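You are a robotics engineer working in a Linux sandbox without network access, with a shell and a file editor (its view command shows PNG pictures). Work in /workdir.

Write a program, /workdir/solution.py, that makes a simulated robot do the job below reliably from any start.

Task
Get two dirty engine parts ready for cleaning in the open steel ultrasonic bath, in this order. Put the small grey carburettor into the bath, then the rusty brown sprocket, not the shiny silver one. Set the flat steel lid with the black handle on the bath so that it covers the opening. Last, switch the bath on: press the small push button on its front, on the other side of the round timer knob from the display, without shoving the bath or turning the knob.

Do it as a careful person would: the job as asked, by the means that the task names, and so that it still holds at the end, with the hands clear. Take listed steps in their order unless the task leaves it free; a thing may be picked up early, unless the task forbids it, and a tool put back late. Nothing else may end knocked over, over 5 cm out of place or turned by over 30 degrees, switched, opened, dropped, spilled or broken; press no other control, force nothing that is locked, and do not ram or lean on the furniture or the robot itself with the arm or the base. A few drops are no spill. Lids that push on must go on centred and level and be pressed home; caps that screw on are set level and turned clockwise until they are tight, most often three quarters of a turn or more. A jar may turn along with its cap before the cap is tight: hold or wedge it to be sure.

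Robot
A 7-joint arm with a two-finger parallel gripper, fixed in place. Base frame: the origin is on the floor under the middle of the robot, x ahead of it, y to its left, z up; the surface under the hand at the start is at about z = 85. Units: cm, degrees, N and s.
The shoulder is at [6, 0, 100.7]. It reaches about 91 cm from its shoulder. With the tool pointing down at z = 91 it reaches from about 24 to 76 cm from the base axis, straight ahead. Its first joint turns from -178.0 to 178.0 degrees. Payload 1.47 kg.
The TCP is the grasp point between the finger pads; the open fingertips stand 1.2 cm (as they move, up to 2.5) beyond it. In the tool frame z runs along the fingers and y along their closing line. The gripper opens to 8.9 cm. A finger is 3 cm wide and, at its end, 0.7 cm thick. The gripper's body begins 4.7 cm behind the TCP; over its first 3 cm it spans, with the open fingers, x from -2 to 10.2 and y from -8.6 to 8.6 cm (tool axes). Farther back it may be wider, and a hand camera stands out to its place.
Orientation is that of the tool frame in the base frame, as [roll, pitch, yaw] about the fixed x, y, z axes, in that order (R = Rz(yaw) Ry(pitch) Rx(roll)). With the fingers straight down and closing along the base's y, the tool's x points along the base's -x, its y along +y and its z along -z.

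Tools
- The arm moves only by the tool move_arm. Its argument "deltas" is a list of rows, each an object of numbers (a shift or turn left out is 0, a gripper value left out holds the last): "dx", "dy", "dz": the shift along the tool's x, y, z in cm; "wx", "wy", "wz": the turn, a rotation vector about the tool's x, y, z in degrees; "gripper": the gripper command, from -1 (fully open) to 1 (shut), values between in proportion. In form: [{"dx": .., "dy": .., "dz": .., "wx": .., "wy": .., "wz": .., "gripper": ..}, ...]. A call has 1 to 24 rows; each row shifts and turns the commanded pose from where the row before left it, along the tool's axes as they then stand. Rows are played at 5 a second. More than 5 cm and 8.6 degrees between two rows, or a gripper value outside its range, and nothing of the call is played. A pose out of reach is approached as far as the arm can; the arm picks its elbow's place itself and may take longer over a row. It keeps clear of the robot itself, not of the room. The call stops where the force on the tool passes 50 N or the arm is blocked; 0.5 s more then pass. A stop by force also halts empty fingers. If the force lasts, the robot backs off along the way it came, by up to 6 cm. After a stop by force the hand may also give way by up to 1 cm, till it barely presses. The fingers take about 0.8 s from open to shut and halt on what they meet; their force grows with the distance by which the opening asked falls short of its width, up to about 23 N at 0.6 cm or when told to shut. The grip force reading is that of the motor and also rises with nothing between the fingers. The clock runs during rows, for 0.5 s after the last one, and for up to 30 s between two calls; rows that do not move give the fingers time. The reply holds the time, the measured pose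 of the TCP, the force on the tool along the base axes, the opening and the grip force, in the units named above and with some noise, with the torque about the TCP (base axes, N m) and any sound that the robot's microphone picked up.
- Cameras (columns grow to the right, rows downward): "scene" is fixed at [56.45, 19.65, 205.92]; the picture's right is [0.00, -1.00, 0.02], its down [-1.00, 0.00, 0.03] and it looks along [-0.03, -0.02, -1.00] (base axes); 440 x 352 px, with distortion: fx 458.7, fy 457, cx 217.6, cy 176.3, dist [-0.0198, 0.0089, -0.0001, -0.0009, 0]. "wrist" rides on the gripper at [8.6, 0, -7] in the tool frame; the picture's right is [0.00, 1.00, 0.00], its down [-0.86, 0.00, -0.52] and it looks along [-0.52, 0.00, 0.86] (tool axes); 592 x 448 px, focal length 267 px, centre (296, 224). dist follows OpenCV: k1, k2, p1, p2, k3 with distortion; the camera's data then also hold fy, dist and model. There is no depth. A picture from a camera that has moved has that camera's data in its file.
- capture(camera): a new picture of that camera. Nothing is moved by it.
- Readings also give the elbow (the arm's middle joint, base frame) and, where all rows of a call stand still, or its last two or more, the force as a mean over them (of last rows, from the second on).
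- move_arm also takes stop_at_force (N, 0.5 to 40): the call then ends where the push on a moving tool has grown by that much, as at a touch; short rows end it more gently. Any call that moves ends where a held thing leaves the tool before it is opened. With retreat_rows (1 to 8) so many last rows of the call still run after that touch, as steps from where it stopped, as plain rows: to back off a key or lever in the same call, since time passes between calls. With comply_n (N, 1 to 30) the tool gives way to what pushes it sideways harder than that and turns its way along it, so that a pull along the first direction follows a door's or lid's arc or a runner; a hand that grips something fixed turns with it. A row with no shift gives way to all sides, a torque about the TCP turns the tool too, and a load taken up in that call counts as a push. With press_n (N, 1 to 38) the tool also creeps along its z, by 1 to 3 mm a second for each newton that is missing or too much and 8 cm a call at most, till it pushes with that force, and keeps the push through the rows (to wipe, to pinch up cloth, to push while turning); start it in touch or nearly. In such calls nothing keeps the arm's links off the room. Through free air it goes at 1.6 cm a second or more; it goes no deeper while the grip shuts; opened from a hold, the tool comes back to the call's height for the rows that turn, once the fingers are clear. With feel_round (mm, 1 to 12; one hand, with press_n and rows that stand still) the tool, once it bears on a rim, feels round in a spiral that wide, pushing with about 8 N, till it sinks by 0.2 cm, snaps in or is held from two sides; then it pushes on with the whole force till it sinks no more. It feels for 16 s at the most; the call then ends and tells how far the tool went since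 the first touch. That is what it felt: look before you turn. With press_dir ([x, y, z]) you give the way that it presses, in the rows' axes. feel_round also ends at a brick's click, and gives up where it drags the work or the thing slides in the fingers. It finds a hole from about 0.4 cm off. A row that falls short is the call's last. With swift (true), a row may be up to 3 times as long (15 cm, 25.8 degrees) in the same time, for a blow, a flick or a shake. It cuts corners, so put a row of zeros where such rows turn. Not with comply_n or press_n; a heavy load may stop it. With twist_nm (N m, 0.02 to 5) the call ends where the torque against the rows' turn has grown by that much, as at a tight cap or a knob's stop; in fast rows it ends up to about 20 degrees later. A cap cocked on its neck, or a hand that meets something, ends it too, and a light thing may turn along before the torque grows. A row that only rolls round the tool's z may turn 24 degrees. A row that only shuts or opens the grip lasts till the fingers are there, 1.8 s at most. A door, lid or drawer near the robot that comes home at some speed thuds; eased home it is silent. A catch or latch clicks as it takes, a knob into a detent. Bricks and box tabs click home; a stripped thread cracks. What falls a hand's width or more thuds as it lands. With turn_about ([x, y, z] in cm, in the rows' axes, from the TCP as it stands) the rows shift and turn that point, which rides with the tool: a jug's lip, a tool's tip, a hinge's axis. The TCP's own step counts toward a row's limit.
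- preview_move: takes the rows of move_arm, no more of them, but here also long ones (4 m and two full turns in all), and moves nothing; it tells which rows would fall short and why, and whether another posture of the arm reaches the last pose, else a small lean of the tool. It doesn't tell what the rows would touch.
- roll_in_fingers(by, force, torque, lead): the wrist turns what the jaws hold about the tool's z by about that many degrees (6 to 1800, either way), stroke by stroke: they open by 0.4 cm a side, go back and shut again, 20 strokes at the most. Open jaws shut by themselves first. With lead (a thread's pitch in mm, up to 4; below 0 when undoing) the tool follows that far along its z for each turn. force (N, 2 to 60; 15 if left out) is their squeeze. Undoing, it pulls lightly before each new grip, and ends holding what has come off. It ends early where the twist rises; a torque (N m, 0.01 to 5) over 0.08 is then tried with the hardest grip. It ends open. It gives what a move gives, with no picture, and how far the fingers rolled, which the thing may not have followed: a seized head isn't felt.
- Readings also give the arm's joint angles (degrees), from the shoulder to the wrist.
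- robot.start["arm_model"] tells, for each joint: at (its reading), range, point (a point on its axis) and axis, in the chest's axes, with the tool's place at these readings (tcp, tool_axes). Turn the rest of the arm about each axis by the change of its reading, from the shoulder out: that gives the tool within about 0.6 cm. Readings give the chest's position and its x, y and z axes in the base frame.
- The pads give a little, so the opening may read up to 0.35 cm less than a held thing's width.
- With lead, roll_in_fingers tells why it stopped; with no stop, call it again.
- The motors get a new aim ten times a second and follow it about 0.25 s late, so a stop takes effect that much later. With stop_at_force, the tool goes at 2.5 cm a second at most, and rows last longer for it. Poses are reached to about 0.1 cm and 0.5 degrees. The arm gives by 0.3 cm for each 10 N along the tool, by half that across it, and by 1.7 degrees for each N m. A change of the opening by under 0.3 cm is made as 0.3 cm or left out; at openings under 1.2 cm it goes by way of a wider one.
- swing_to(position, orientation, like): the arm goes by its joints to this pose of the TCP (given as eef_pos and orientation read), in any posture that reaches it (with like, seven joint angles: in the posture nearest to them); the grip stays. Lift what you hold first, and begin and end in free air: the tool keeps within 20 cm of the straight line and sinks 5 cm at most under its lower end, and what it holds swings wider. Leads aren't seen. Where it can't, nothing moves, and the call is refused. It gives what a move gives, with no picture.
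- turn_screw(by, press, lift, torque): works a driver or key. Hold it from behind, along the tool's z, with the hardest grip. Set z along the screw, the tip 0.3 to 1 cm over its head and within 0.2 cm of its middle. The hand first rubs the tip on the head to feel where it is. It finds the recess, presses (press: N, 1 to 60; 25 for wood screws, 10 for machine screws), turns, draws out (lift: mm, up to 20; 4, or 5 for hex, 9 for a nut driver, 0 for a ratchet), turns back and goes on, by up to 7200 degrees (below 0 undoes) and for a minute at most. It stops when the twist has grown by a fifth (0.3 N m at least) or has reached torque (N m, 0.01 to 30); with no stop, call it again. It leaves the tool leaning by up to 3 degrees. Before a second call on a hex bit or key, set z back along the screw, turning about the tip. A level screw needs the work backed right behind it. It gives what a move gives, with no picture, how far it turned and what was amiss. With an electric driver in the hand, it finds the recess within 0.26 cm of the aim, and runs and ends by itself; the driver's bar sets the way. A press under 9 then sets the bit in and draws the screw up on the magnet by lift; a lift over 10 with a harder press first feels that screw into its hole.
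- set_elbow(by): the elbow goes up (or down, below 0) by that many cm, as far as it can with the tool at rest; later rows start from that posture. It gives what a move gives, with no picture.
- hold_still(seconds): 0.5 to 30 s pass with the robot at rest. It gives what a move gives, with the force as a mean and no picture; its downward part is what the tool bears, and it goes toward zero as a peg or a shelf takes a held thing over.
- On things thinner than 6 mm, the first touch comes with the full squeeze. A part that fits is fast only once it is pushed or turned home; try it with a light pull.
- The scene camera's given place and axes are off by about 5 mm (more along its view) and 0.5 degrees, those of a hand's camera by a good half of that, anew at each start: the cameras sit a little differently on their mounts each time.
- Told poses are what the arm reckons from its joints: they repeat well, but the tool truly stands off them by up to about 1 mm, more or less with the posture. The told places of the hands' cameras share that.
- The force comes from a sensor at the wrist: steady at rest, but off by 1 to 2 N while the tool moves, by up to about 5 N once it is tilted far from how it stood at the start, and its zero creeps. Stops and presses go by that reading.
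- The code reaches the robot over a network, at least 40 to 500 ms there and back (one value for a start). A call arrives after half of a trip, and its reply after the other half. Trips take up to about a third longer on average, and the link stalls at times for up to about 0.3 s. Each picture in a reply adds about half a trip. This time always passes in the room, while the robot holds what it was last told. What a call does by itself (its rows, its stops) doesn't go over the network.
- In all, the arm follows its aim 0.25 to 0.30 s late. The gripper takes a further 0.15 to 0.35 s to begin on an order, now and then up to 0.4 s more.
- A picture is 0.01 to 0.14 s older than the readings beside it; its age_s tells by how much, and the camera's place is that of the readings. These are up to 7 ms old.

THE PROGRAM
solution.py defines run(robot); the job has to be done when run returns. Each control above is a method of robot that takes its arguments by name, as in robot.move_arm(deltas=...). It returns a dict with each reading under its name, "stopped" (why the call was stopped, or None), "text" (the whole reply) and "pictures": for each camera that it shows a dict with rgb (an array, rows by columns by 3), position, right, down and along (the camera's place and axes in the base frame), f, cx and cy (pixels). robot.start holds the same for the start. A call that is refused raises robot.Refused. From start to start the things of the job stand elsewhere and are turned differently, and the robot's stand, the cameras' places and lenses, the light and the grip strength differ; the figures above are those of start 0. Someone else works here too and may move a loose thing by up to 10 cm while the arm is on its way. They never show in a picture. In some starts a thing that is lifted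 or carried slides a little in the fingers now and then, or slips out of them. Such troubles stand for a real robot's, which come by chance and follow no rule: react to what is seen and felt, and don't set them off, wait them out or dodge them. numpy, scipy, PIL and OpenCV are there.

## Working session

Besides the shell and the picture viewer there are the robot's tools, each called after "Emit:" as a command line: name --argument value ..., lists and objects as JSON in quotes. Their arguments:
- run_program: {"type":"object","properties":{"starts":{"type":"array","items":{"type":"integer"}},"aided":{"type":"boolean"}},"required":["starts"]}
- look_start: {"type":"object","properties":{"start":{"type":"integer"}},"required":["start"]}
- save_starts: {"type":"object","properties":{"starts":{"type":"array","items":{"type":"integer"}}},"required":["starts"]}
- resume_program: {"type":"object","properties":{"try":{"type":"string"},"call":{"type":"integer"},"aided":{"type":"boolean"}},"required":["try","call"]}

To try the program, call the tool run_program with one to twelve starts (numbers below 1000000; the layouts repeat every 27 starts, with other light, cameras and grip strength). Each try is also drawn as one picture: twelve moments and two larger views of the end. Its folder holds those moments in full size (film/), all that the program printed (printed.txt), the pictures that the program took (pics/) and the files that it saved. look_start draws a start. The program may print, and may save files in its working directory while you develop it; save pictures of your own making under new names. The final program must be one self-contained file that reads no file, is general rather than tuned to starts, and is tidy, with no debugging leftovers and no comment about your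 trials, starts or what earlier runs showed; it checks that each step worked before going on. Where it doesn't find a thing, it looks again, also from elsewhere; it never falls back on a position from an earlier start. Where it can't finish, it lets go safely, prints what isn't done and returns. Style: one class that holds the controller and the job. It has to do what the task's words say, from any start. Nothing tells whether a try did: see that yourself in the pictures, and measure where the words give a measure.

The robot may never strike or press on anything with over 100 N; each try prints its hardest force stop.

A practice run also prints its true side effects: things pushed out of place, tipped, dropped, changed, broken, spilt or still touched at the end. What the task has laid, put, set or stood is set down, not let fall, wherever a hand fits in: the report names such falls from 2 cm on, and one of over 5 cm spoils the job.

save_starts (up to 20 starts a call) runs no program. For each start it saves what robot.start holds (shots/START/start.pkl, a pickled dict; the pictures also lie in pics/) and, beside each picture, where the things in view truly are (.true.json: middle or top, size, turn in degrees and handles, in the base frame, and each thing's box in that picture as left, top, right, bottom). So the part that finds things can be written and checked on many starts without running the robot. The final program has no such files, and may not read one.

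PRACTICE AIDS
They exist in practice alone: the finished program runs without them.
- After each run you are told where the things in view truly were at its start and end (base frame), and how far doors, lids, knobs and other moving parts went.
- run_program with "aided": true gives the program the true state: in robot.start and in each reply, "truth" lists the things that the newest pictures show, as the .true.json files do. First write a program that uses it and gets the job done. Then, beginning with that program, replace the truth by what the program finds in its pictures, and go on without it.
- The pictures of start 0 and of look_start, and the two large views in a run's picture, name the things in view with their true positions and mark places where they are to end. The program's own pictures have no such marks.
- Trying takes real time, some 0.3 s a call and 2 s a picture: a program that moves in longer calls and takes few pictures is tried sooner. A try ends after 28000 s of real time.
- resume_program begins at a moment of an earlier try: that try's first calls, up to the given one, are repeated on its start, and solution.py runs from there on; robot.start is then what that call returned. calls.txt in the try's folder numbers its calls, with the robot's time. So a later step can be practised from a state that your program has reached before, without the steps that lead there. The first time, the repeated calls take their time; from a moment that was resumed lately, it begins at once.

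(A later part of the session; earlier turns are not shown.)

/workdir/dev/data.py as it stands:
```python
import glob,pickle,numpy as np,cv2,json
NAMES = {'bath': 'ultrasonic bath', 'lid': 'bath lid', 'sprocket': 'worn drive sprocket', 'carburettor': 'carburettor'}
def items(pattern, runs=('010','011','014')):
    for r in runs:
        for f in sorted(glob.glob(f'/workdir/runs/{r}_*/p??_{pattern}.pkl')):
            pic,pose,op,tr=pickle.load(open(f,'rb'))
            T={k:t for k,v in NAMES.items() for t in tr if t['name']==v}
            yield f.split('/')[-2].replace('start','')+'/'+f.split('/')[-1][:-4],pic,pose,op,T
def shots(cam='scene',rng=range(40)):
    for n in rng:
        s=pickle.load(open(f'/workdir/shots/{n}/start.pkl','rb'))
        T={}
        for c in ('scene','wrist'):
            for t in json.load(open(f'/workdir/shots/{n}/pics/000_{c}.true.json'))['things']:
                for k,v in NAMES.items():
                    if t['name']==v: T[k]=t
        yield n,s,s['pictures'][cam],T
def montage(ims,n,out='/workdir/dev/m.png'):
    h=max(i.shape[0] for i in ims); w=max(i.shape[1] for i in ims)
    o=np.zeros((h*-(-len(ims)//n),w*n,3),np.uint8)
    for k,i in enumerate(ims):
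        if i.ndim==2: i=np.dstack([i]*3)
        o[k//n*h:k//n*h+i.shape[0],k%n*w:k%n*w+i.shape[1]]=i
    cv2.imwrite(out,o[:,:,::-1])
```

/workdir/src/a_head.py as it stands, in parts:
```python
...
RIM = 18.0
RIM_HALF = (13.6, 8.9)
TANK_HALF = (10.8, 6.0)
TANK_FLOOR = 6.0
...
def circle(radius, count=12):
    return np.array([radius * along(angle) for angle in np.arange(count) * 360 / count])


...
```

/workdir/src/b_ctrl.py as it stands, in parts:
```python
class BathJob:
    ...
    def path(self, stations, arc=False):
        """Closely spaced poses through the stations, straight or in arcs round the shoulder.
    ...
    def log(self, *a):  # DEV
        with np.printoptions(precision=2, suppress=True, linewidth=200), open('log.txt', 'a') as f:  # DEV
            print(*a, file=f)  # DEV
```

```bash
cd /workdir; python3 - <<'EOF'
import sys; sys.path.insert(0,'dev')
from data import *
L=[]
for n,s,p,T in shots(rng=range(100)):
    w=s['pictures']['wrist']['rgb']
    L.append((n,p['rgb'].mean(),w.mean(),p['rgb'],w,T['bath']['centre'],T['bath']['yaw'],T['carburettor']['centre'],T['lid']['centre']))
a=np.array([(l[1],l[2]) for l in L])
print(np.sort(a[:,0]).round()); print(np.sort(a[:,1]).round())
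for n in (0,27,54,81,4,31,58,85): print(n,L[n][5:])
ims=[]
o0=np.argsort(a[:,0]); o1=np.argsort(a[:,1])
for k in list(o0[:2])+list(o0[-6:]):
    im=L[k][3].copy(); cv2.putText(im,str(k),(5,20),0,.7,(255,0,0),2); ims.append(im)
for k in list(o1[:1])+list(o1[-3:]):
    im=cv2.resize(L[k][4],(440,333)); cv2.putText(im,str(k),(5,20),0,.7,(255,0,0),2); ims.append(im)
montage(ims,4)
EOF
```

```text
[ 92. 102. 102. 104. 105. 105. 106. 107. 108. 108. 108. 108. 108. 108.
 109. 110. 110. 110. 111. 111. 111. 113. 113. 113. 113. 113. 113. 114.
 114. 114. 114. 114. 115. 115. 115. 116. 116. 116. 117. 117. 117. 117.
 117. 117. 117. 118. 118. 118. 118. 118. 118. 118. 119. 119. 119. 120.
 120. 120. 121. 122. 122. 122. 122. 124. 124. 124. 124. 124. 125. 125.
 125. 125. 125. 125. 126. 126. 126. 126. 127. 127. 127. 127. 128. 128.
 128. 129. 129. 130. 132. 133. 134. 134. 135. 136. 136. 138. 139. 140.
 143. 217.]
[ 93.  96.  99.  99. 100. 102. 102. 102. 103. 105. 105. 105. 105. 105.
 105. 105. 106. 106. 106. 107. 107. 107. 107. 107. 107. 107. 108. 108.
 108. 108. 109. 109. 109. 109. 110. 111. 111. 112. 112. 112. 112. 113.
 113. 113. 114. 114. 115. 115. 115. 116. 116. 116. 116. 116. 117. 117.
 117. 117. 118. 118. 118. 118. 118. 118. 118. 119. 119. 119. 119. 120.
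 120. 120. 120. 121. 122. 122. 122. 122. 123. 123. 123. 124. 124. 125.
 125. 126. 126. 127. 128. 129. 129. 130. 130. 130. 135. 135. 136. 137.
 142. 151.]
0 ([73.3, 17.4, 94.0], -93.0, [51.6, 28.8, 89.3], [49.6, 45.9, 86.6])
27 ([73.3, 17.4, 94.0], -93.0, [51.6, 28.7, 89.3], [49.6, 45.9, 86.6])
54 ([73.3, 17.4, 94.0], -93.0, [51.6, 28.8, 89.3], [49.6, 45.9, 86.6])
81 ([73.3, 17.4, 94.0], -93.0, [51.6, 28.7, 89.3], [49.6, 45.9, 86.6])
4 ([76.4, 3.9, 94.0], -85.0, [57.5, -3.2, 89.3], [47.0, 41.0, 86.6])
31 ([76.4, 3.9, 94.0], -85.0, [57.5, -3.2, 89.3], [47.0, 41.0, 86.6])
58 ([76.4, 3.9, 94.0], -85.0, [57.5, -3.2, 89.3], [47.0, 41.0, 86.6])
85 ([76.4, 3.9, 94.0], -85.0, [57.5, -3.2, 89.3], [47.0, 41.0, 86.6])
```

View /workdir/dev/m.png

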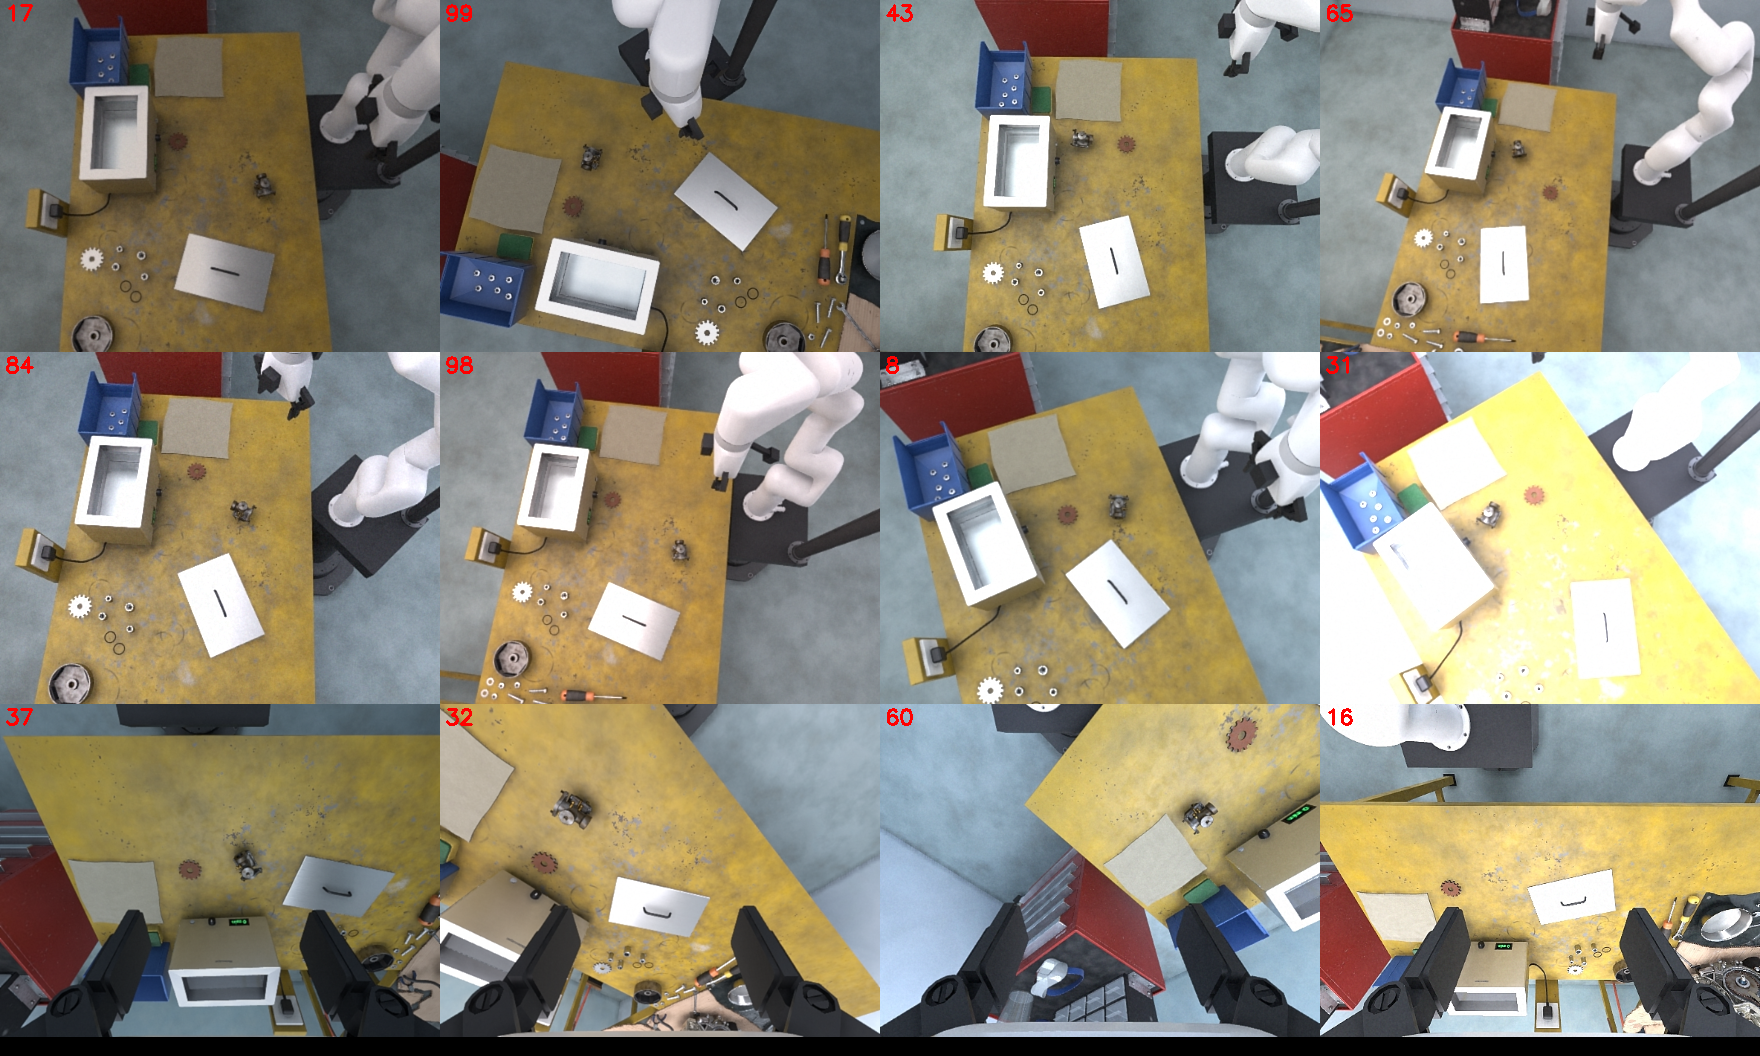

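```bash
cd /workdir && cat > dev/v.py <<'EOF'
import itertools, functools
from collections import namedtuple
import cv2, numpy as np
from scipy.optimize import least_squares
from scipy.spatial import ConvexHull
from scipy.spatial.transform import Rotation
BENCH=85.; RIM=18.; RIM_HALF=(13.6,8.9); TANK_HALF=(10.8,6.0); TANK_FLOOR=6.
def wrap(angle, period=360.0): return (angle + period / 2) % period - period / 2
def along(yaw): return np.array([np.cos(np.radians(yaw)), np.sin(np.radians(yaw)), 0.0])
def axes(poses):
    poses = np.asarray(poses, float)
    angles = np.stack([180 + poses[..., 5], -poses[..., 4], poses[..., 3]], -1)
    return Rotation.from_euler('xyz', angles, degrees=True).as_matrix()
def fingertip(opening): return np.sqrt(5.5 ** 2 - (opening / 2 - 0.9) ** 2) - 3.0
def lattice(xs, ys, zs): return np.array(list(itertools.product(xs, ys, zs)), float)
Place = namedtuple('Place', 'origin frame')
def spin(yaw): return np.column_stack([along(yaw), along(yaw + 90), [0, 0, 1]])
def upright(point, yaw): return Place(np.array(point, float), spin(yaw))
def yaw_of(place): return np.degrees(np.arctan2(place.frame[1, 0], place.frame[0, 0]))
def to_base(place, points): return np.asarray(points, float) @ place.frame.T + place.origin
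def to_own(place, points): return (np.asarray(points, float) - place.origin) @ place.frame
def nudged(place, change):
    """A place shifted by the first three numbers and turned by the rotation vector after them."""
    return Place(place.origin + change[:3], cv2.Rodrigues(np.radians(change[3:]))[0] @ place.frame)

View = namedtuple('View', 'rgb clear eye matrix')

def project(view, points):
    own = to_own(view.eye, points) @ view.matrix.T
    return own[..., :2] / np.maximum(own[..., 2:], 0.1)

def sight(view, pixel):
    ray = view.eye.frame @ np.linalg.solve(view.matrix, [*pixel, 1.0])
    return ray / np.linalg.norm(ray)

def sample(image, pixels):
    pixels = np.asarray(pixels, np.float32)
    return cv2.remap(image, pixels[..., 0], pixels[..., 1], cv2.INTER_LINEAR)

def remounted(view, error):
    """The view of a camera that stands off its told place by an error in its own axes."""
    return view._replace(eye=nudged(view.eye, (np.reshape(error, (2, 3)) @ view.eye.frame.T).ravel()))

def make_view(pic, pose=None, opening=None, mount=np.zeros(6)):
    matrix = np.array([[pic['f'], 0, pic['cx'] - 0.5], [0, pic.get('fy', pic['f']), pic['cy'] - 0.5], [0, 0, 1.0]])
    rgb = cv2.undistort(np.ascontiguousarray(pic['rgb']), matrix, np.array(pic.get('dist', np.zeros(5)), float))
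    clear = np.zeros(rgb.shape[:2], np.uint8); clear[3:-3, 3:-3] = 1
    view = View(rgb, clear, Place(np.array(pic['position'], float), np.column_stack([pic['right'], pic['down'], pic['along']])), matrix)
    if pose is not None:
        view = remounted(view, mount)
        half, tip = opening / 2, fingertip(opening)
        finger = np.vstack([lattice([-1.8, 1.8], [half - 0.25, half + 1.0], [tip + 0.25]), lattice([-1.8, 1.8], [half - 0.25, half + 1.9], [tip - 3.7])])
        link = np.vstack([lattice([-1.2, 1.6], [half - 0.2, half + 2.4], [tip - 3.2]), lattice([-1.2, 1.6], [1.5, 5.4 + 0.45 * opening], [-3.8 - 0.35 * opening])])
        for part in (finger, link, finger * [1, -1, 1], link * [1, -1, 1], lattice([-2.6, 2.6], [-5.5, 5.5], [-4.4, -6])):
            cv2.fillConvexPoly(clear, cv2.convexHull(project(view, part @ axes(pose).T + pose[:3]).astype(np.int32)), 0)
    return view

def frame_edges(half, z, bright_inside):
    """Points along a rectangle's sides, and for each the way toward its brighter side."""
    points, ways = [], []
    for axis, sign in itertools.product([0, 1], [1, -1]):
        for run in np.arange(1.2 - half[1 - axis], half[1 - axis] - 1.1, 0.6):
            points.append([*np.roll([sign * half[axis], run], axis), z])
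            ways.append(np.eye(3)[axis] * (-sign if bright_inside else sign))
    return np.array(points), np.array(ways)

RIM_EDGES = [np.vstack(pair) for pair in zip(frame_edges(RIM_HALF, RIM, True), frame_edges(TANK_HALF, RIM, False))]

def shade(view):
    return cv2.GaussianBlur(np.log(view.rgb[..., 2] + np.float32(30)), (0, 0), 0.8)

def find_edges(view, place, edges, reach):
    """For each edge point in sight: its index, the nearest step in brightness, the step's normal and height."""
    points, ways = to_base(place, edges[0]), edges[1] @ place.frame.T
    pixels = project(view, points)
    tangents = project(view, points + 0.1 * np.cross(ways, place.frame[:, 2])) - pixels
    normals = tangents[:, ::-1] * [1, -1] / np.linalg.norm(tangents, axis=1, keepdims=True)
    normals *= np.sign(np.sum((project(view, points + 0.1 * ways) - pixels) * normals, axis=1, keepdims=True))
    offsets = np.arange(-reach, reach + 0.01, 0.25)
    lines = pixels[:, None] + offsets[:, None] * normals[:, None]
    blue = cv2.GaussianBlur(view.rgb[..., 2].astype(np.float32), (0, 0), 0.8)
    steps = sample(blue, lines + normals[:, None]) - sample(blue, lines - normals[:, None])
    seen = np.flatnonzero(sample(view.clear, lines).min(1))
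    best = steps.argmax(1)[seen]
    return seen, lines[seen, best], normals[seen], steps[seen, best]

def fit_rim(views, place, spread=None):
    """Fit the bath to its rim's edges, with the camera's mounting error if a spread is given for it."""
    change = np.zeros(9 if spread is not None else 3)
    def moved(change):
        return nudged(place, [*change[:2], 0, 0, 0, change[2]]), [remounted(view, change[3:]) if spread is not None else view for view in views]
    for reach in (1.6, 1.0, 0.5, 0.3):
        bath, seen_from = moved(change)
        found = [find_edges(view, bath, RIM_EDGES, max(2.0, reach * view.matrix[0, 0] / np.linalg.norm(view.eye.origin - to_base(bath, [0, 0, RIM])))) for view in seen_from]
        def misses(change):
            bath, seen_from = moved(change)
            parts = [np.sum((project(view, to_base(bath, RIM_EDGES[0][index])) - pixels) * normals, axis=1) * (height > 8)
                     for view, (index, pixels, normals, height) in zip(seen_from, found)]
            return np.concatenate(parts + ([change[3:] / spread] if spread is not None else []))
        change = least_squares(misses, change, loss='cauchy', f_scale=2 * reach).x
    height = np.concatenate([f[3] for f in found])
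    r = misses(change)[:len(height)]
    share = np.sum((np.abs(r) < 1.0) & (height > 8)) / len(views) / len(RIM_EDGES[0])
    return moved(change)[0], share, change[3:], r, found
EOF
cat > dev/t1.py <<'EOF'
import sys,time; sys.path.insert(0,'/workdir/dev')
from data import *; from v import *
ims=[]
for tag,pic,pose,op,T in items('bath'):
    if not tag.endswith('p02_bath'): continue
    v=make_view(pic,pose,op); b=T['bath']; tr=upright([*b['centre'][:2],85],b['yaw'])
    t=time.time()
    p,share,m,r,found=fit_rim([v],nudged(tr,[.7,-.6,0,0,0,2]),np.array([.3,.3,.3,.3,.3,.3]))
    i=found[0][0]; E=RIM_EDGES
    side=[np.median(r[(np.abs(E[0][i][:,a]-s*h[a])<1e-6)]) for h in (RIM_HALF,TANK_HALF) for a in (0,1) for s in (1,-1)]
    print(tag,to_own(tr,p.origin)[:2].round(2),round(wrap(yaw_of(p)-b['yaw']),1),round(share,2),m.round(2),np.round(side,1),round(time.time()-t,2))
for pat in ('carb_around','spr_around','lid_around','lid_over'):
  for tag,pic,pose,op,T in list(items(pat))[3:5]:
    v=make_view(pic,pose,op); im=v.rgb.copy(); im[v.clear==0]=im[v.clear==0]//2+np.uint8([100,0,0]); ims.append(cv2.resize(im,None,fx=.7,fy=.7))
montage(ims,4)
EOF
python3 dev/t1.py
```

```text
011_1/p02_bath [0.06 0.07] -0.5 0.88 [-0.    0.02 -0.2   0.18  0.09  0.01] [-0.2  0.  -0.2 -0.2 -0.   0.  -1.1 -0.4] 0.06
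011_2/p02_bath [-0.04  0.05] -0.3 0.97 [ 0.   -0.01  0.03  0.04 -0.17 -0.02] [ 0.1  0.1 -0.1 -0.1  0.3  0.3 -0.4 -0.4] 0.06
011_3/p02_bath [ 0.12 -0.17] 0.0 0.89 [ 0.    0.02 -0.24 -0.03  0.05  0.01] [ 0.   0.1 -0.1 -0.3  0.   0.  -1.  -0.7] 0.06
011_4/p02_bath [0.08 0.32] -0.2 0.89 [ 0.    0.01 -1.02 -0.06 -0.15 -0.02] [ 0.   0.2 -0.2 -0.3 -0.1 -0.1 -1.1 -0.8] 0.06
011_5/p02_bath [-0.12  0.1 ] -0.9 0.94 [ 0.    0.   -0.33  0.1   0.06  0.  ] [ 0.2  0.3 -0.3 -0.3  0.2  0.2 -0.5 -0.8] 0.05
014_10/p02_bath [-0.15  0.01] -0.4 0.92 [-0.    0.   -0.01 -0.08  0.07  0.01] [ 0.1  0.1 -0.4 -0.2  0.   0.2 -0.8 -0.7] 0.03
014_12/p02_bath [ 0.01 -0.13] 0.0 0.95 [ 0.    0.01 -0.45  0.12 -0.   -0.  ] [ 0.   0.  -0.2 -0.1  0.2  0.3 -0.8 -0.4] 0.04
014_13/p02_bath [0.34 0.01] -0.5 0.86 [ 0.    0.01 -0.07  0.06 -0.   -0.  ] [-0.  -0.1 -0.3 -0.4 -0.2 -0.2 -1.1 -0.6] 0.04
014_15/p02_bath [0.28 0.15] -0.4 0.96 [ 0.    0.   -0.45  0.14  0.06  0.  ] [ 0.2  0.2 -0.3 -0.2  0.2  0.4 -0.5 -0.4] 0.04
014_16/p02_bath [0.37 0.14] -0.3 0.92 [ 0.    0.   -0.02  0.1  -0.15 -0.  ] [-0.  -0.  -0.4 -0.3 -0.  -0.  -0.8 -0.8] 0.03
014_17/p02_bath [-0.    0.02] 0.2 0.94 [-0.    0.01 -0.88  0.04 -0.11 -0.02] [ 0.   0.  -0.2  0.   0.2  0.2 -0.8 -0.2] 0.04
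014_6/p02_bath [-0.08  0.16] -0.2 0.98 [ 0.    0.   -0.81 -0.12  0.11  0.  ] [ 0.2  0.2 -0.1 -0.1  0.4  0.4 -0.4 -0.3] 0.04
014_7/p02_bath [0.21 0.07] 0.1 0.98 [ 0.    0.02 -0.13  0.27  0.11  0.02] [ 0.1  0.1 -0.2 -0.2  0.3  0.3 -0.7 -0.4] 0.04
014_8/p02_bath [-0.06  0.28] -0.3 0.99 [ 0.   -0.02  0.1  -0.09  0.05  0.01] [ 0.1  0.1 -0.2 -0.2  0.3  0.1 -0.7 -0.4] 0.04
014_9/p02_bath [-0.23 -0.05] -0.1 0.95 [-0.   -0.02  0.2   0.07 -0.06 -0.01] [ 0.2  0.2 -0.3 -0.2  0.3  0.1 -0.9 -0.4] 0.06
```

View /workdir/dev/m.png

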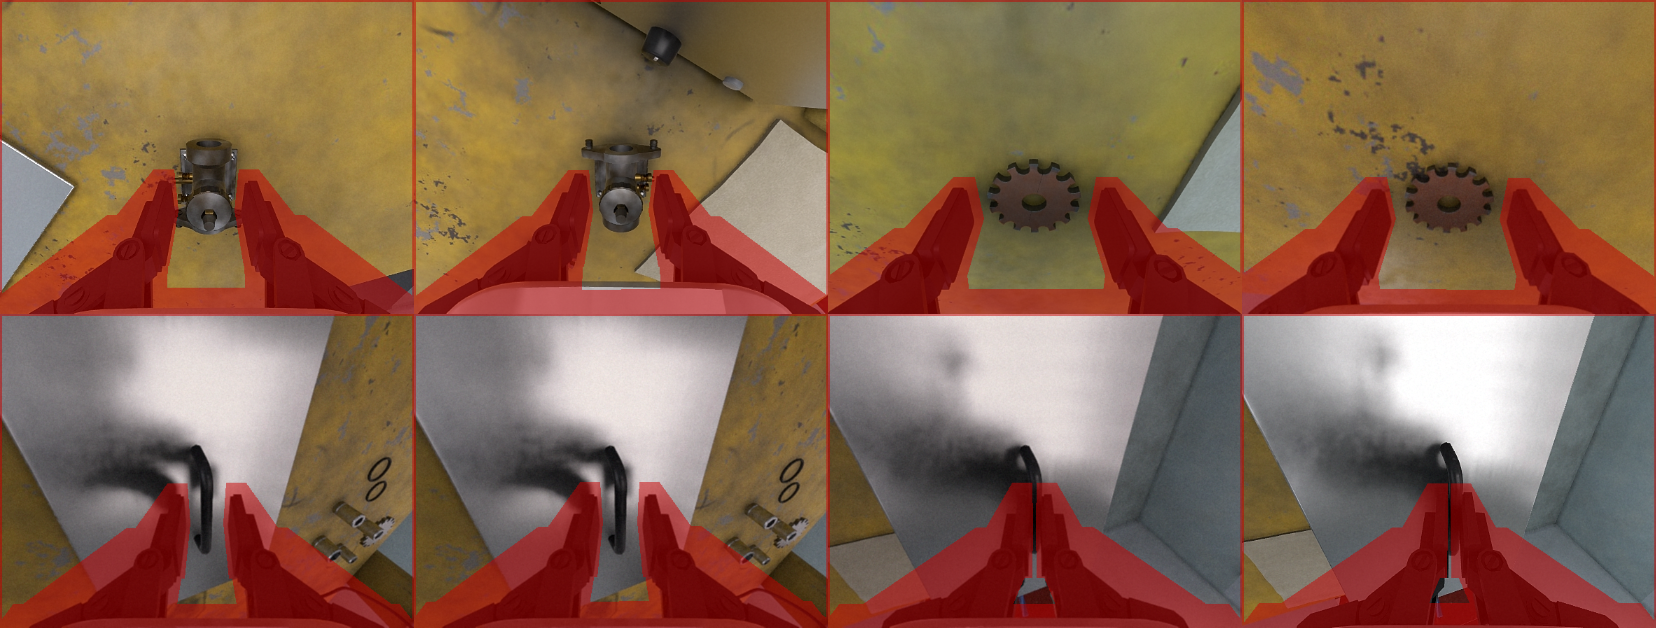

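```bash
cd /workdir && cat > dev/t2.py <<'EOF'
import sys,time; sys.path.insert(0,'/workdir/dev')
from data import *; from v import *
import v as V, collections
runs=collections.defaultdict(list)
for pat in ('park','bath','carb_over','carb_after','spr_after','spr_over'):
    for tag,pic,pose,op,T in items(pat):
        if 'bath' not in T or ('lid' in T and T['lid']['centre'][2]>90): continue
        runs[tag.split('/')[0]].append((tag,make_view(pic,pose,op),T['bath']))
D=[]
for k,L in runs.items():
    if len(L)<6: continue
    b=L[0][2]; tr=upright([*b['centre'][:2],85],b['yaw']); views=[l[1] for l in L]
    p,share,m,r,found=fit_rim(views,tr,np.array([.3,.3,.5,.3,.3,.3]))
    print(k,len(L),to_own(tr,p.origin)[:2].round(2),round(wrap(yaw_of(p)-b['yaw']),1),round(share,2),m.round(2))
    D.append((k,tr,views,found,p,m))
print(L[0][2])
P0,W=RIM_EDGES
outer=(np.abs(np.abs(P0[:,0])-13.6)<1e-6)|(np.abs(np.abs(P0[:,1])-8.9)<1e-6)
def res(x):
    g=x[:6]; out=[]
    P=P0.copy()
    P[outer]-=W[outer]*[g[0],g[1],0]; P[outer,2]+=g[2]; P[~outer]+=W[~outer]*[g[3],g[4],0]; P[~outer,2]+=g[5]
    for i,(k,tr,views,found,p,m) in enumerate(D):
        c=x[6+9*i:15+9*i]; b=nudged(tr,[c[0],c[1],0,0,0,c[2]])
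        for vw,(ix,px,nm,h) in zip(views,found):
            out.append(np.sum((project(remounted(vw,c[3:]),to_base(b,P[ix]))-px)*nm,1)*(h>8)*.3)
        out.append(c/[.1,.1,.4,.3,.3,.5,.3,.3,.3]*.5)
    return np.concatenate(out)
x=least_squares(res,np.r_[np.zeros(6),np.concatenate([np.r_[0,0,0,d[5]] for d in D])],loss='soft_l1',f_scale=.3,max_nfev=12).x
print('rim half',np.add([13.6,8.9,18],x[:3]).round(2),'tank',np.add([10.8,6,18],x[3:6]).round(2))
C=x[6:].reshape(-1,9); print(C.round(2)); print(C.mean(0).round(2),C.std(0).round(2))
pickle.dump({d[0]:c[3:] for d,c in zip(D,C)},open('/workdir/dev/mounts.pkl','wb'))
EOF
python3 dev/t2.py
```

```text
011_2 8 [-0.85  0.05] -0.2 0.68 [-0.77 -0.02  0.05  0.21 -0.21 -0.16]
011_3 8 [-0.88  0.15] -0.1 0.6 [-0.99 -0.29 -0.26  0.17  0.09  0.22]
011_4 8 [3.2  0.35] 0.1 0.59 [ 3.28 -0.12 -1.02 -0.08 -0.33 -0.36]
014_10 6 [-1.02  0.17] -0.8 0.64 [-0.89 -0.23 -0.03 -0.07  0.09  0.5 ]
014_12 11 [-0.77  0.07] 0.0 0.75 [-0.81 -0.2  -0.48  0.28  0.1   0.05]
014_13 8 [-0.42  0.13] -0.3 0.62 [-0.75 -0.14 -0.07  0.26  0.05 -0.12]
014_15 8 [-0.52  0.47] -0.2 0.65 [-0.85 -0.41 -0.45  0.24  0.27 -0.03]
014_16 8 [-0.16  0.27] 0.1 0.57 [-0.45 -0.24  0.03  0.06 -0.19 -0.45]
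014_17 8 [-0.53 -0.09] 0.1 0.68 [-0.53  0.08 -0.83  0.16 -0.14  0.05]
014_6 8 [-0.27  0.2 ] -0.3 0.68 [-0.23 -0.13 -0.8  -0.15  0.19  0.16]
014_8 9 [-2.07  0.47] -0.3 0.68 [-2.08 -0.31  0.05 -0.23  0.32  0.1 ]
014_9 10 [-0.44  0.07] -0.2 0.71 [-0.22 -0.1   0.2   0.26 -0.04  0.21]
010_21 7 [-0.31 -0.01] -0.1 0.74 [-0.38 -0.04 -0.33  0.28  0.05  0.31]
{'name': 'ultrasonic bath', 'centre': [77.2, 16.0, 94.0], 'size': [27.0, 17.6, 18.0], 'yaw': -90.0, 'tilt': 0, 'foot_top_z': [85.0, 103.0]}
rim half [13.54  8.82 18.1 ] tank [10.76  6.03 18.05]
[[ 0.29  0.25 -0.04 -0.39  0.02  0.07  0.16 -0.03 -0.18]
 [ 0.33  0.22 -0.02 -0.61 -0.21 -0.23  0.11  0.26  0.22]
 [ 0.3  -1.4   0.    1.85  0.08 -0.95 -0.14 -1.02 -0.47]
 [ 0.07  0.45 -0.14 -0.45 -0.12  0.02 -0.11  0.34  0.39]
 [ 0.28  0.23  0.02 -0.47 -0.15 -0.46  0.23  0.24  0.07]
 [ 0.08  0.19 -0.09 -0.57 -0.06 -0.04  0.21  0.15 -0.2 ]
 [ 0.23  0.24 -0.04 -0.63 -0.18 -0.44  0.14  0.38 -0.08]
 [ 0.13  0.08  0.03 -0.39 -0.11  0.04  0.01 -0.17 -0.41]
 [-0.04  0.26  0.03 -0.3   0.06 -0.83  0.14 -0.04  0.07]
 [-0.01  0.17 -0.07 -0.13 -0.03 -0.8  -0.19  0.24  0.08]
 [ 0.03  0.93 -0.03 -1.16 -0.17  0.09 -0.28  0.75  0.12]
 [ 0.04  0.2  -0.07 -0.04 -0.05  0.23  0.22  0.07  0.13]
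 [ 0.    0.15 -0.04 -0.25 -0.03 -0.32  0.25  0.11  0.28]]
[ 0.13  0.15 -0.03 -0.27 -0.07 -0.28  0.06  0.1   0.  ] [0.13 0.49 0.05 0.67 0.09 0.38 0.17 0.39 0.25]
```

```bash
cd /workdir && sed -i 's/RIM_HALF=(13.6,8.9)/RIM_HALF=(13.5,8.8)/; s/TANK_HALF=(10.8,6.0)/TANK_HALF=(10.7,6.0)/' dev/v.py && cat > dev/t3.py <<'EOF'
import sys,time; sys.path.insert(0,'/workdir/dev')
from data import *; from v import *
ims=[]
for run in ('011_4','014_8'):
  for pat in ('park','bath','carb_over','carb_after','spr_after','spr_over'):
    for tag,pic,pose,op,T in items(pat):
        if not tag.startswith(run+'/') or 'bath' not in T or ('lid' in T and T['lid']['centre'][2]>90): continue
        v=make_view(pic,pose,op); b=T['bath']; tr=upright([*b['centre'][:2],85],b['yaw'])
        p,share,m,r,found=fit_rim([v],tr,np.array([.3,.3,.5,.3,.3,.3]))
        print(tag,to_own(tr,p.origin)[:2].round(2),round(wrap(yaw_of(p)-b['yaw']),1),round(share,2),m.round(2),pic['age_s'])
        im=v.rgb.copy()
        for q,rr,h in zip(found[0][1],r,found[0][3]): cv2.circle(im,tuple(q.round().astype(int).tolist()),2,(0,200,0) if abs(rr)<1 and h>8 else (255,0,0),-1)
        if run=='011_4' and len(ims)<8: ims.append(cv2.resize(im,None,fx=.75,fy=.75))
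montage(ims,4)
EOF
python3 dev/t3.py
```

```text
011_4/p01_park [0. 0.] 0.0 0.0 [0. 0. 0. 0. 0. 0.] 0.034
011_4/p02_bath [0.06 0.27] -0.2 1.0 [ 0.    0.01 -0.8  -0.07 -0.18 -0.02] 0.032
011_4/p10_bath [-0.02  0.31] -0.2 1.0 [ 0.    0.01 -0.77 -0.01 -0.29 -0.02] 0.02
011_4/p18_bath [-0.05  0.31] -0.2 1.0 [ 0.    0.01 -0.81 -0.03 -0.36 -0.01] 0.045
011_4/p07_carb_over [0.1  0.27] -0.2 0.74 [ 0.    0.01 -0.88 -0.19  0.05  0.01] 0.047
011_4/p09_carb_after [-0.05  0.32] -0.3 0.6 [ 0.    0.01 -0.84  0.02 -0.21 -0.03] 0.047
011_4/p17_spr_after [-0.16  0.22] -0.3 0.72 [-0.    0.01 -0.84 -0.11 -0.51 -0.01] 0.028
011_4/p15_spr_over [-0.11  0.28] -0.3 0.76 [ 0.    0.01 -0.89 -0.05 -0.47 -0.02] 0.052
014_8/p01_park [0. 0.] 0.0 0.0 [0. 0. 0. 0. 0. 0.] 0.114
014_8/p02_bath [-0.05  0.17] -0.3 1.0 [ 0.   -0.01  0.3  -0.21  0.06  0.01] 0.11
014_8/p10_bath [-0.1   0.19] -0.3 1.0 [-0.   -0.01  0.35 -0.24  0.11  0.02] 0.108
014_8/p18_bath [-0.11  0.14] -0.3 1.0 [-0.   -0.01  0.31 -0.3   0.11  0.02] 0.126
014_8/p25_bath [-0.12  0.19] -0.3 1.0 [ 0.   -0.01  0.31 -0.22  0.04  0.01] 0.13
014_8/p07_carb_over [-0.2   0.21] -0.2 0.74 [-0.   -0.01  0.14 -0.2  -0.11 -0.02] 0.126
014_8/p09_carb_after [-0.16  0.25] -0.2 0.61 [ 0.   -0.02  0.22 -0.12 -0.08 -0.02] 0.128
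014_8/p17_spr_after [-0.01  0.17] -0.2 0.76 [-0.   -0.01  0.26 -0.24  0.26  0.02] 0.116
014_8/p15_spr_over [-0.04  0.15] -0.2 0.75 [ 0.   -0.01  0.3  -0.32  0.2   0.02] 0.122
```

View /workdir/dev/m.png

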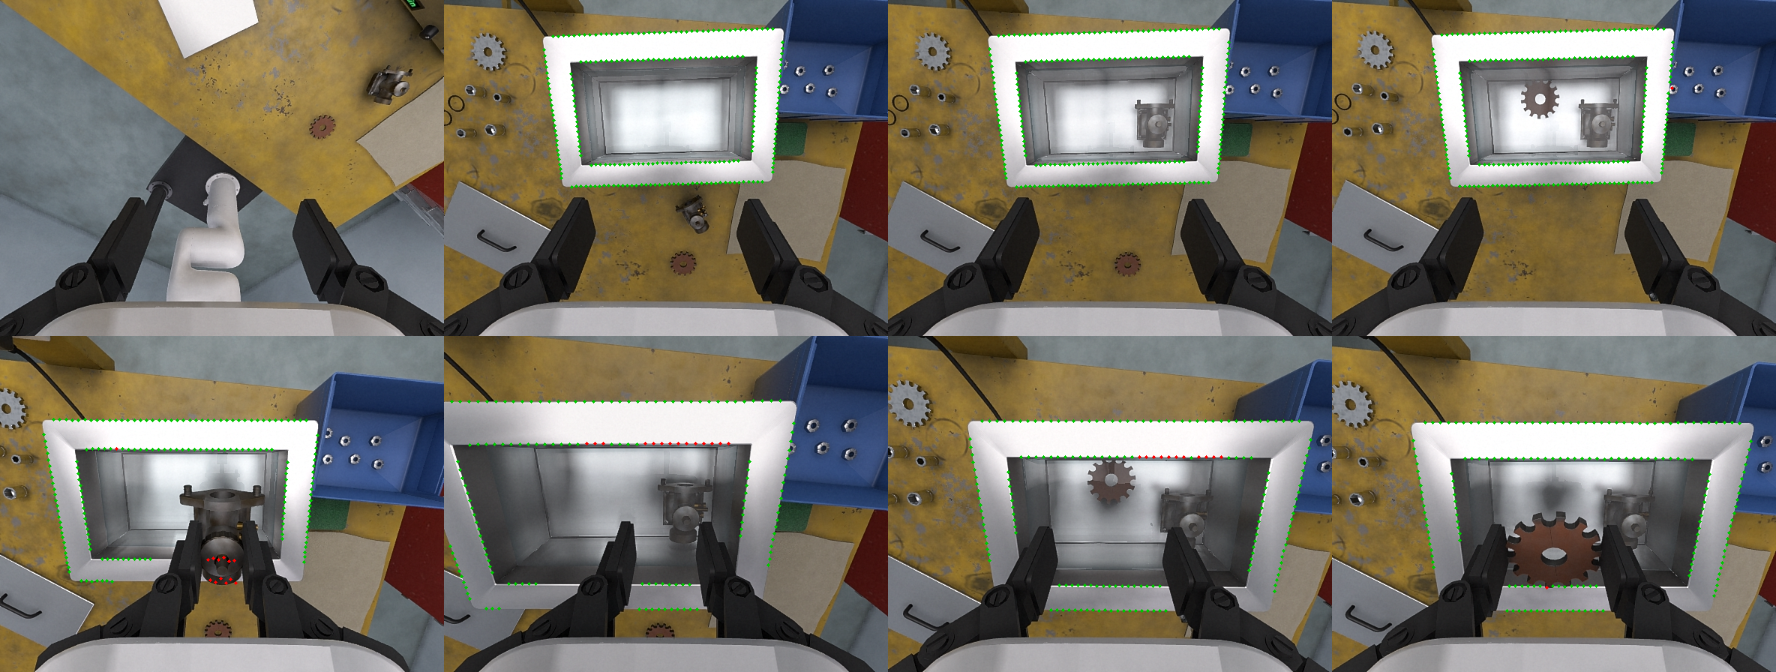

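```bash
cd /workdir && cat >> dev/v.py <<'EOF'

def span(start, end): return np.linspace(start, end, 2 + int(abs(end - start) / 0.3))
def block(low, high): return lattice(*map(span, low, high))
def drum(axis, start, end, radius, middle=(0, 0, 0)):
    """Points on a cylinder along one of the axes."""
    ring = [np.roll([run, *(size * along(angle)[:2])], axis) for run in span(start, end) for size in (radius, radius / 2) for angle in range(0, 360, 20)]
    return np.array(ring) + middle

CARB = [block((-2.1, -2.1, -3.85), (2.1, 2.1, -1.45)),
        drum(0, -2.3, 2.3, 1.4), drum(0, -3.55, -2.3, 1.78),
        np.vstack([drum(0, 2.3, 2.9, 1.9), drum(0, 2.3, 2.9, 0.6, (0, 2.4, 0)), drum(0, 2.3, 2.9, 0.6, (0, -2.4, 0))]),
        drum(0, 2.9, 3.55, 0.25, (0, 2.4, 0)), drum(0, 2.9, 3.55, 0.25, (0, -2.4, 0)),
        drum(2, 0, 2.6, 1.2), drum(2, 2.6, 3.35, 1.4), drum(2, 3.35, 4.75, 0.38)]
def corners(parts): return [part[ConvexHull(part).vertices] for part in parts]
def silhouette(view, place, parts):
    mask = np.zeros(view.rgb.shape[:2], np.uint8)
    for part in parts:
        cv2.fillConvexPoly(mask, cv2.convexHull((project(view, to_base(place, part)) * 8).astype(np.int32)), 1, shift=3)
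    return mask
def closeup(view, point, half, size=96):
    """A square cut-out round a point of the room."""
    pixel = project(view, point)
    scale = size / 2 / half * to_own(view.eye, point)[2] / view.matrix[0, 0]
    warp = np.array([[scale, 0, size / 2 - scale * pixel[0]], [0, scale, size / 2 - scale * pixel[1]], [0, 0, 1]])
    return View(cv2.warpAffine(view.rgb, warp[:2], (size, size)), cv2.warpAffine(view.clear, warp[:2], (size, size), flags=cv2.INTER_NEAREST), view.eye, warp @ view.matrix)
EOF
cat > dev/t4.py <<'EOF'
import sys,time; sys.path.insert(0,'/workdir/dev')
from data import *; from v import *
mounts={}
for tag,pic,pose,op,T in items('bath'):
    if not tag.endswith('p02_bath'): continue
    v=make_view(pic,pose,op); b=T['bath']; tr=upright([*b['centre'][:2],85],b['yaw'])
    p,share,m,r,found=fit_rim([v],tr,np.array([.001,.001,1,.001,.001,.001]))
    mounts[tag.split('/')[0]]=m
    print(tag,to_own(tr,p.origin)[:2].round(2),round(wrap(yaw_of(p)-b['yaw']),1),round(share,2),m[2].round(2))
pickle.dump(mounts,open('/workdir/dev/mounts.pkl','wb'))
ims=[]; C=corners(CARB)
for pat in ('bath','carburettor_look','carburettor_near','carb_around'):
    k=0
    for tag,pic,pose,op,T in items(pat):
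        run=tag.split('/')[0]
        if run not in ('014_15','014_16','014_17','011_4','014_7','011_2') or int(tag.split('/p')[1][:2])>5: continue
        v=make_view(pic,pose,op,mounts[run]); c=T.get('carburettor')
        if not c: continue
        tr=upright([*c['centre'][:2],88.85],c['yaw'])
        cu=closeup(v,tr.origin,5.5,280); m=silhouette(cu,tr,C); im=np.clip(cu.rgb*1.5,0,255).astype(np.uint8)
        cv2.drawContours(im,cv2.findContours(m,cv2.RETR_LIST,cv2.CHAIN_APPROX_NONE)[0],-1,(255,0,255),1); ims.append(im)
montage(ims,6)
EOF
python3 dev/t4.py
```

```text
011_1/p02_bath [ 0.03 -0.04] -0.5 0.98 0.0
011_2/p02_bath [ 0.06 -0.02] -0.2 0.98 0.23
011_3/p02_bath [ 0.09 -0.18] 0.1 0.98 -0.03
011_4/p02_bath [0.16 0.3 ] -0.1 1.0 -0.79
011_5/p02_bath [-0.14  0.  ] -0.9 0.97 -0.15
014_10/p02_bath [-0.19 -0.01] -0.4 0.98 0.2
014_12/p02_bath [ 0.02 -0.22] 0.0 0.98 -0.25
014_13/p02_bath [ 0.35 -0.04] -0.5 0.98 0.14
014_15/p02_bath [0.26 0.02] -0.4 0.98 -0.26
014_16/p02_bath [0.45 0.05] -0.3 0.98 0.17
014_17/p02_bath [ 0.07 -0.03] 0.2 0.99 -0.67
014_6/p02_bath [-0.14  0.15] -0.2 0.98 -0.59
014_7/p02_bath [ 0.17 -0.09] 0.0 0.98 0.06
014_8/p02_bath [-0.09  0.26] -0.3 1.0 0.31
014_9/p02_bath [-0.18 -0.14] -0.1 0.98 0.41
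```

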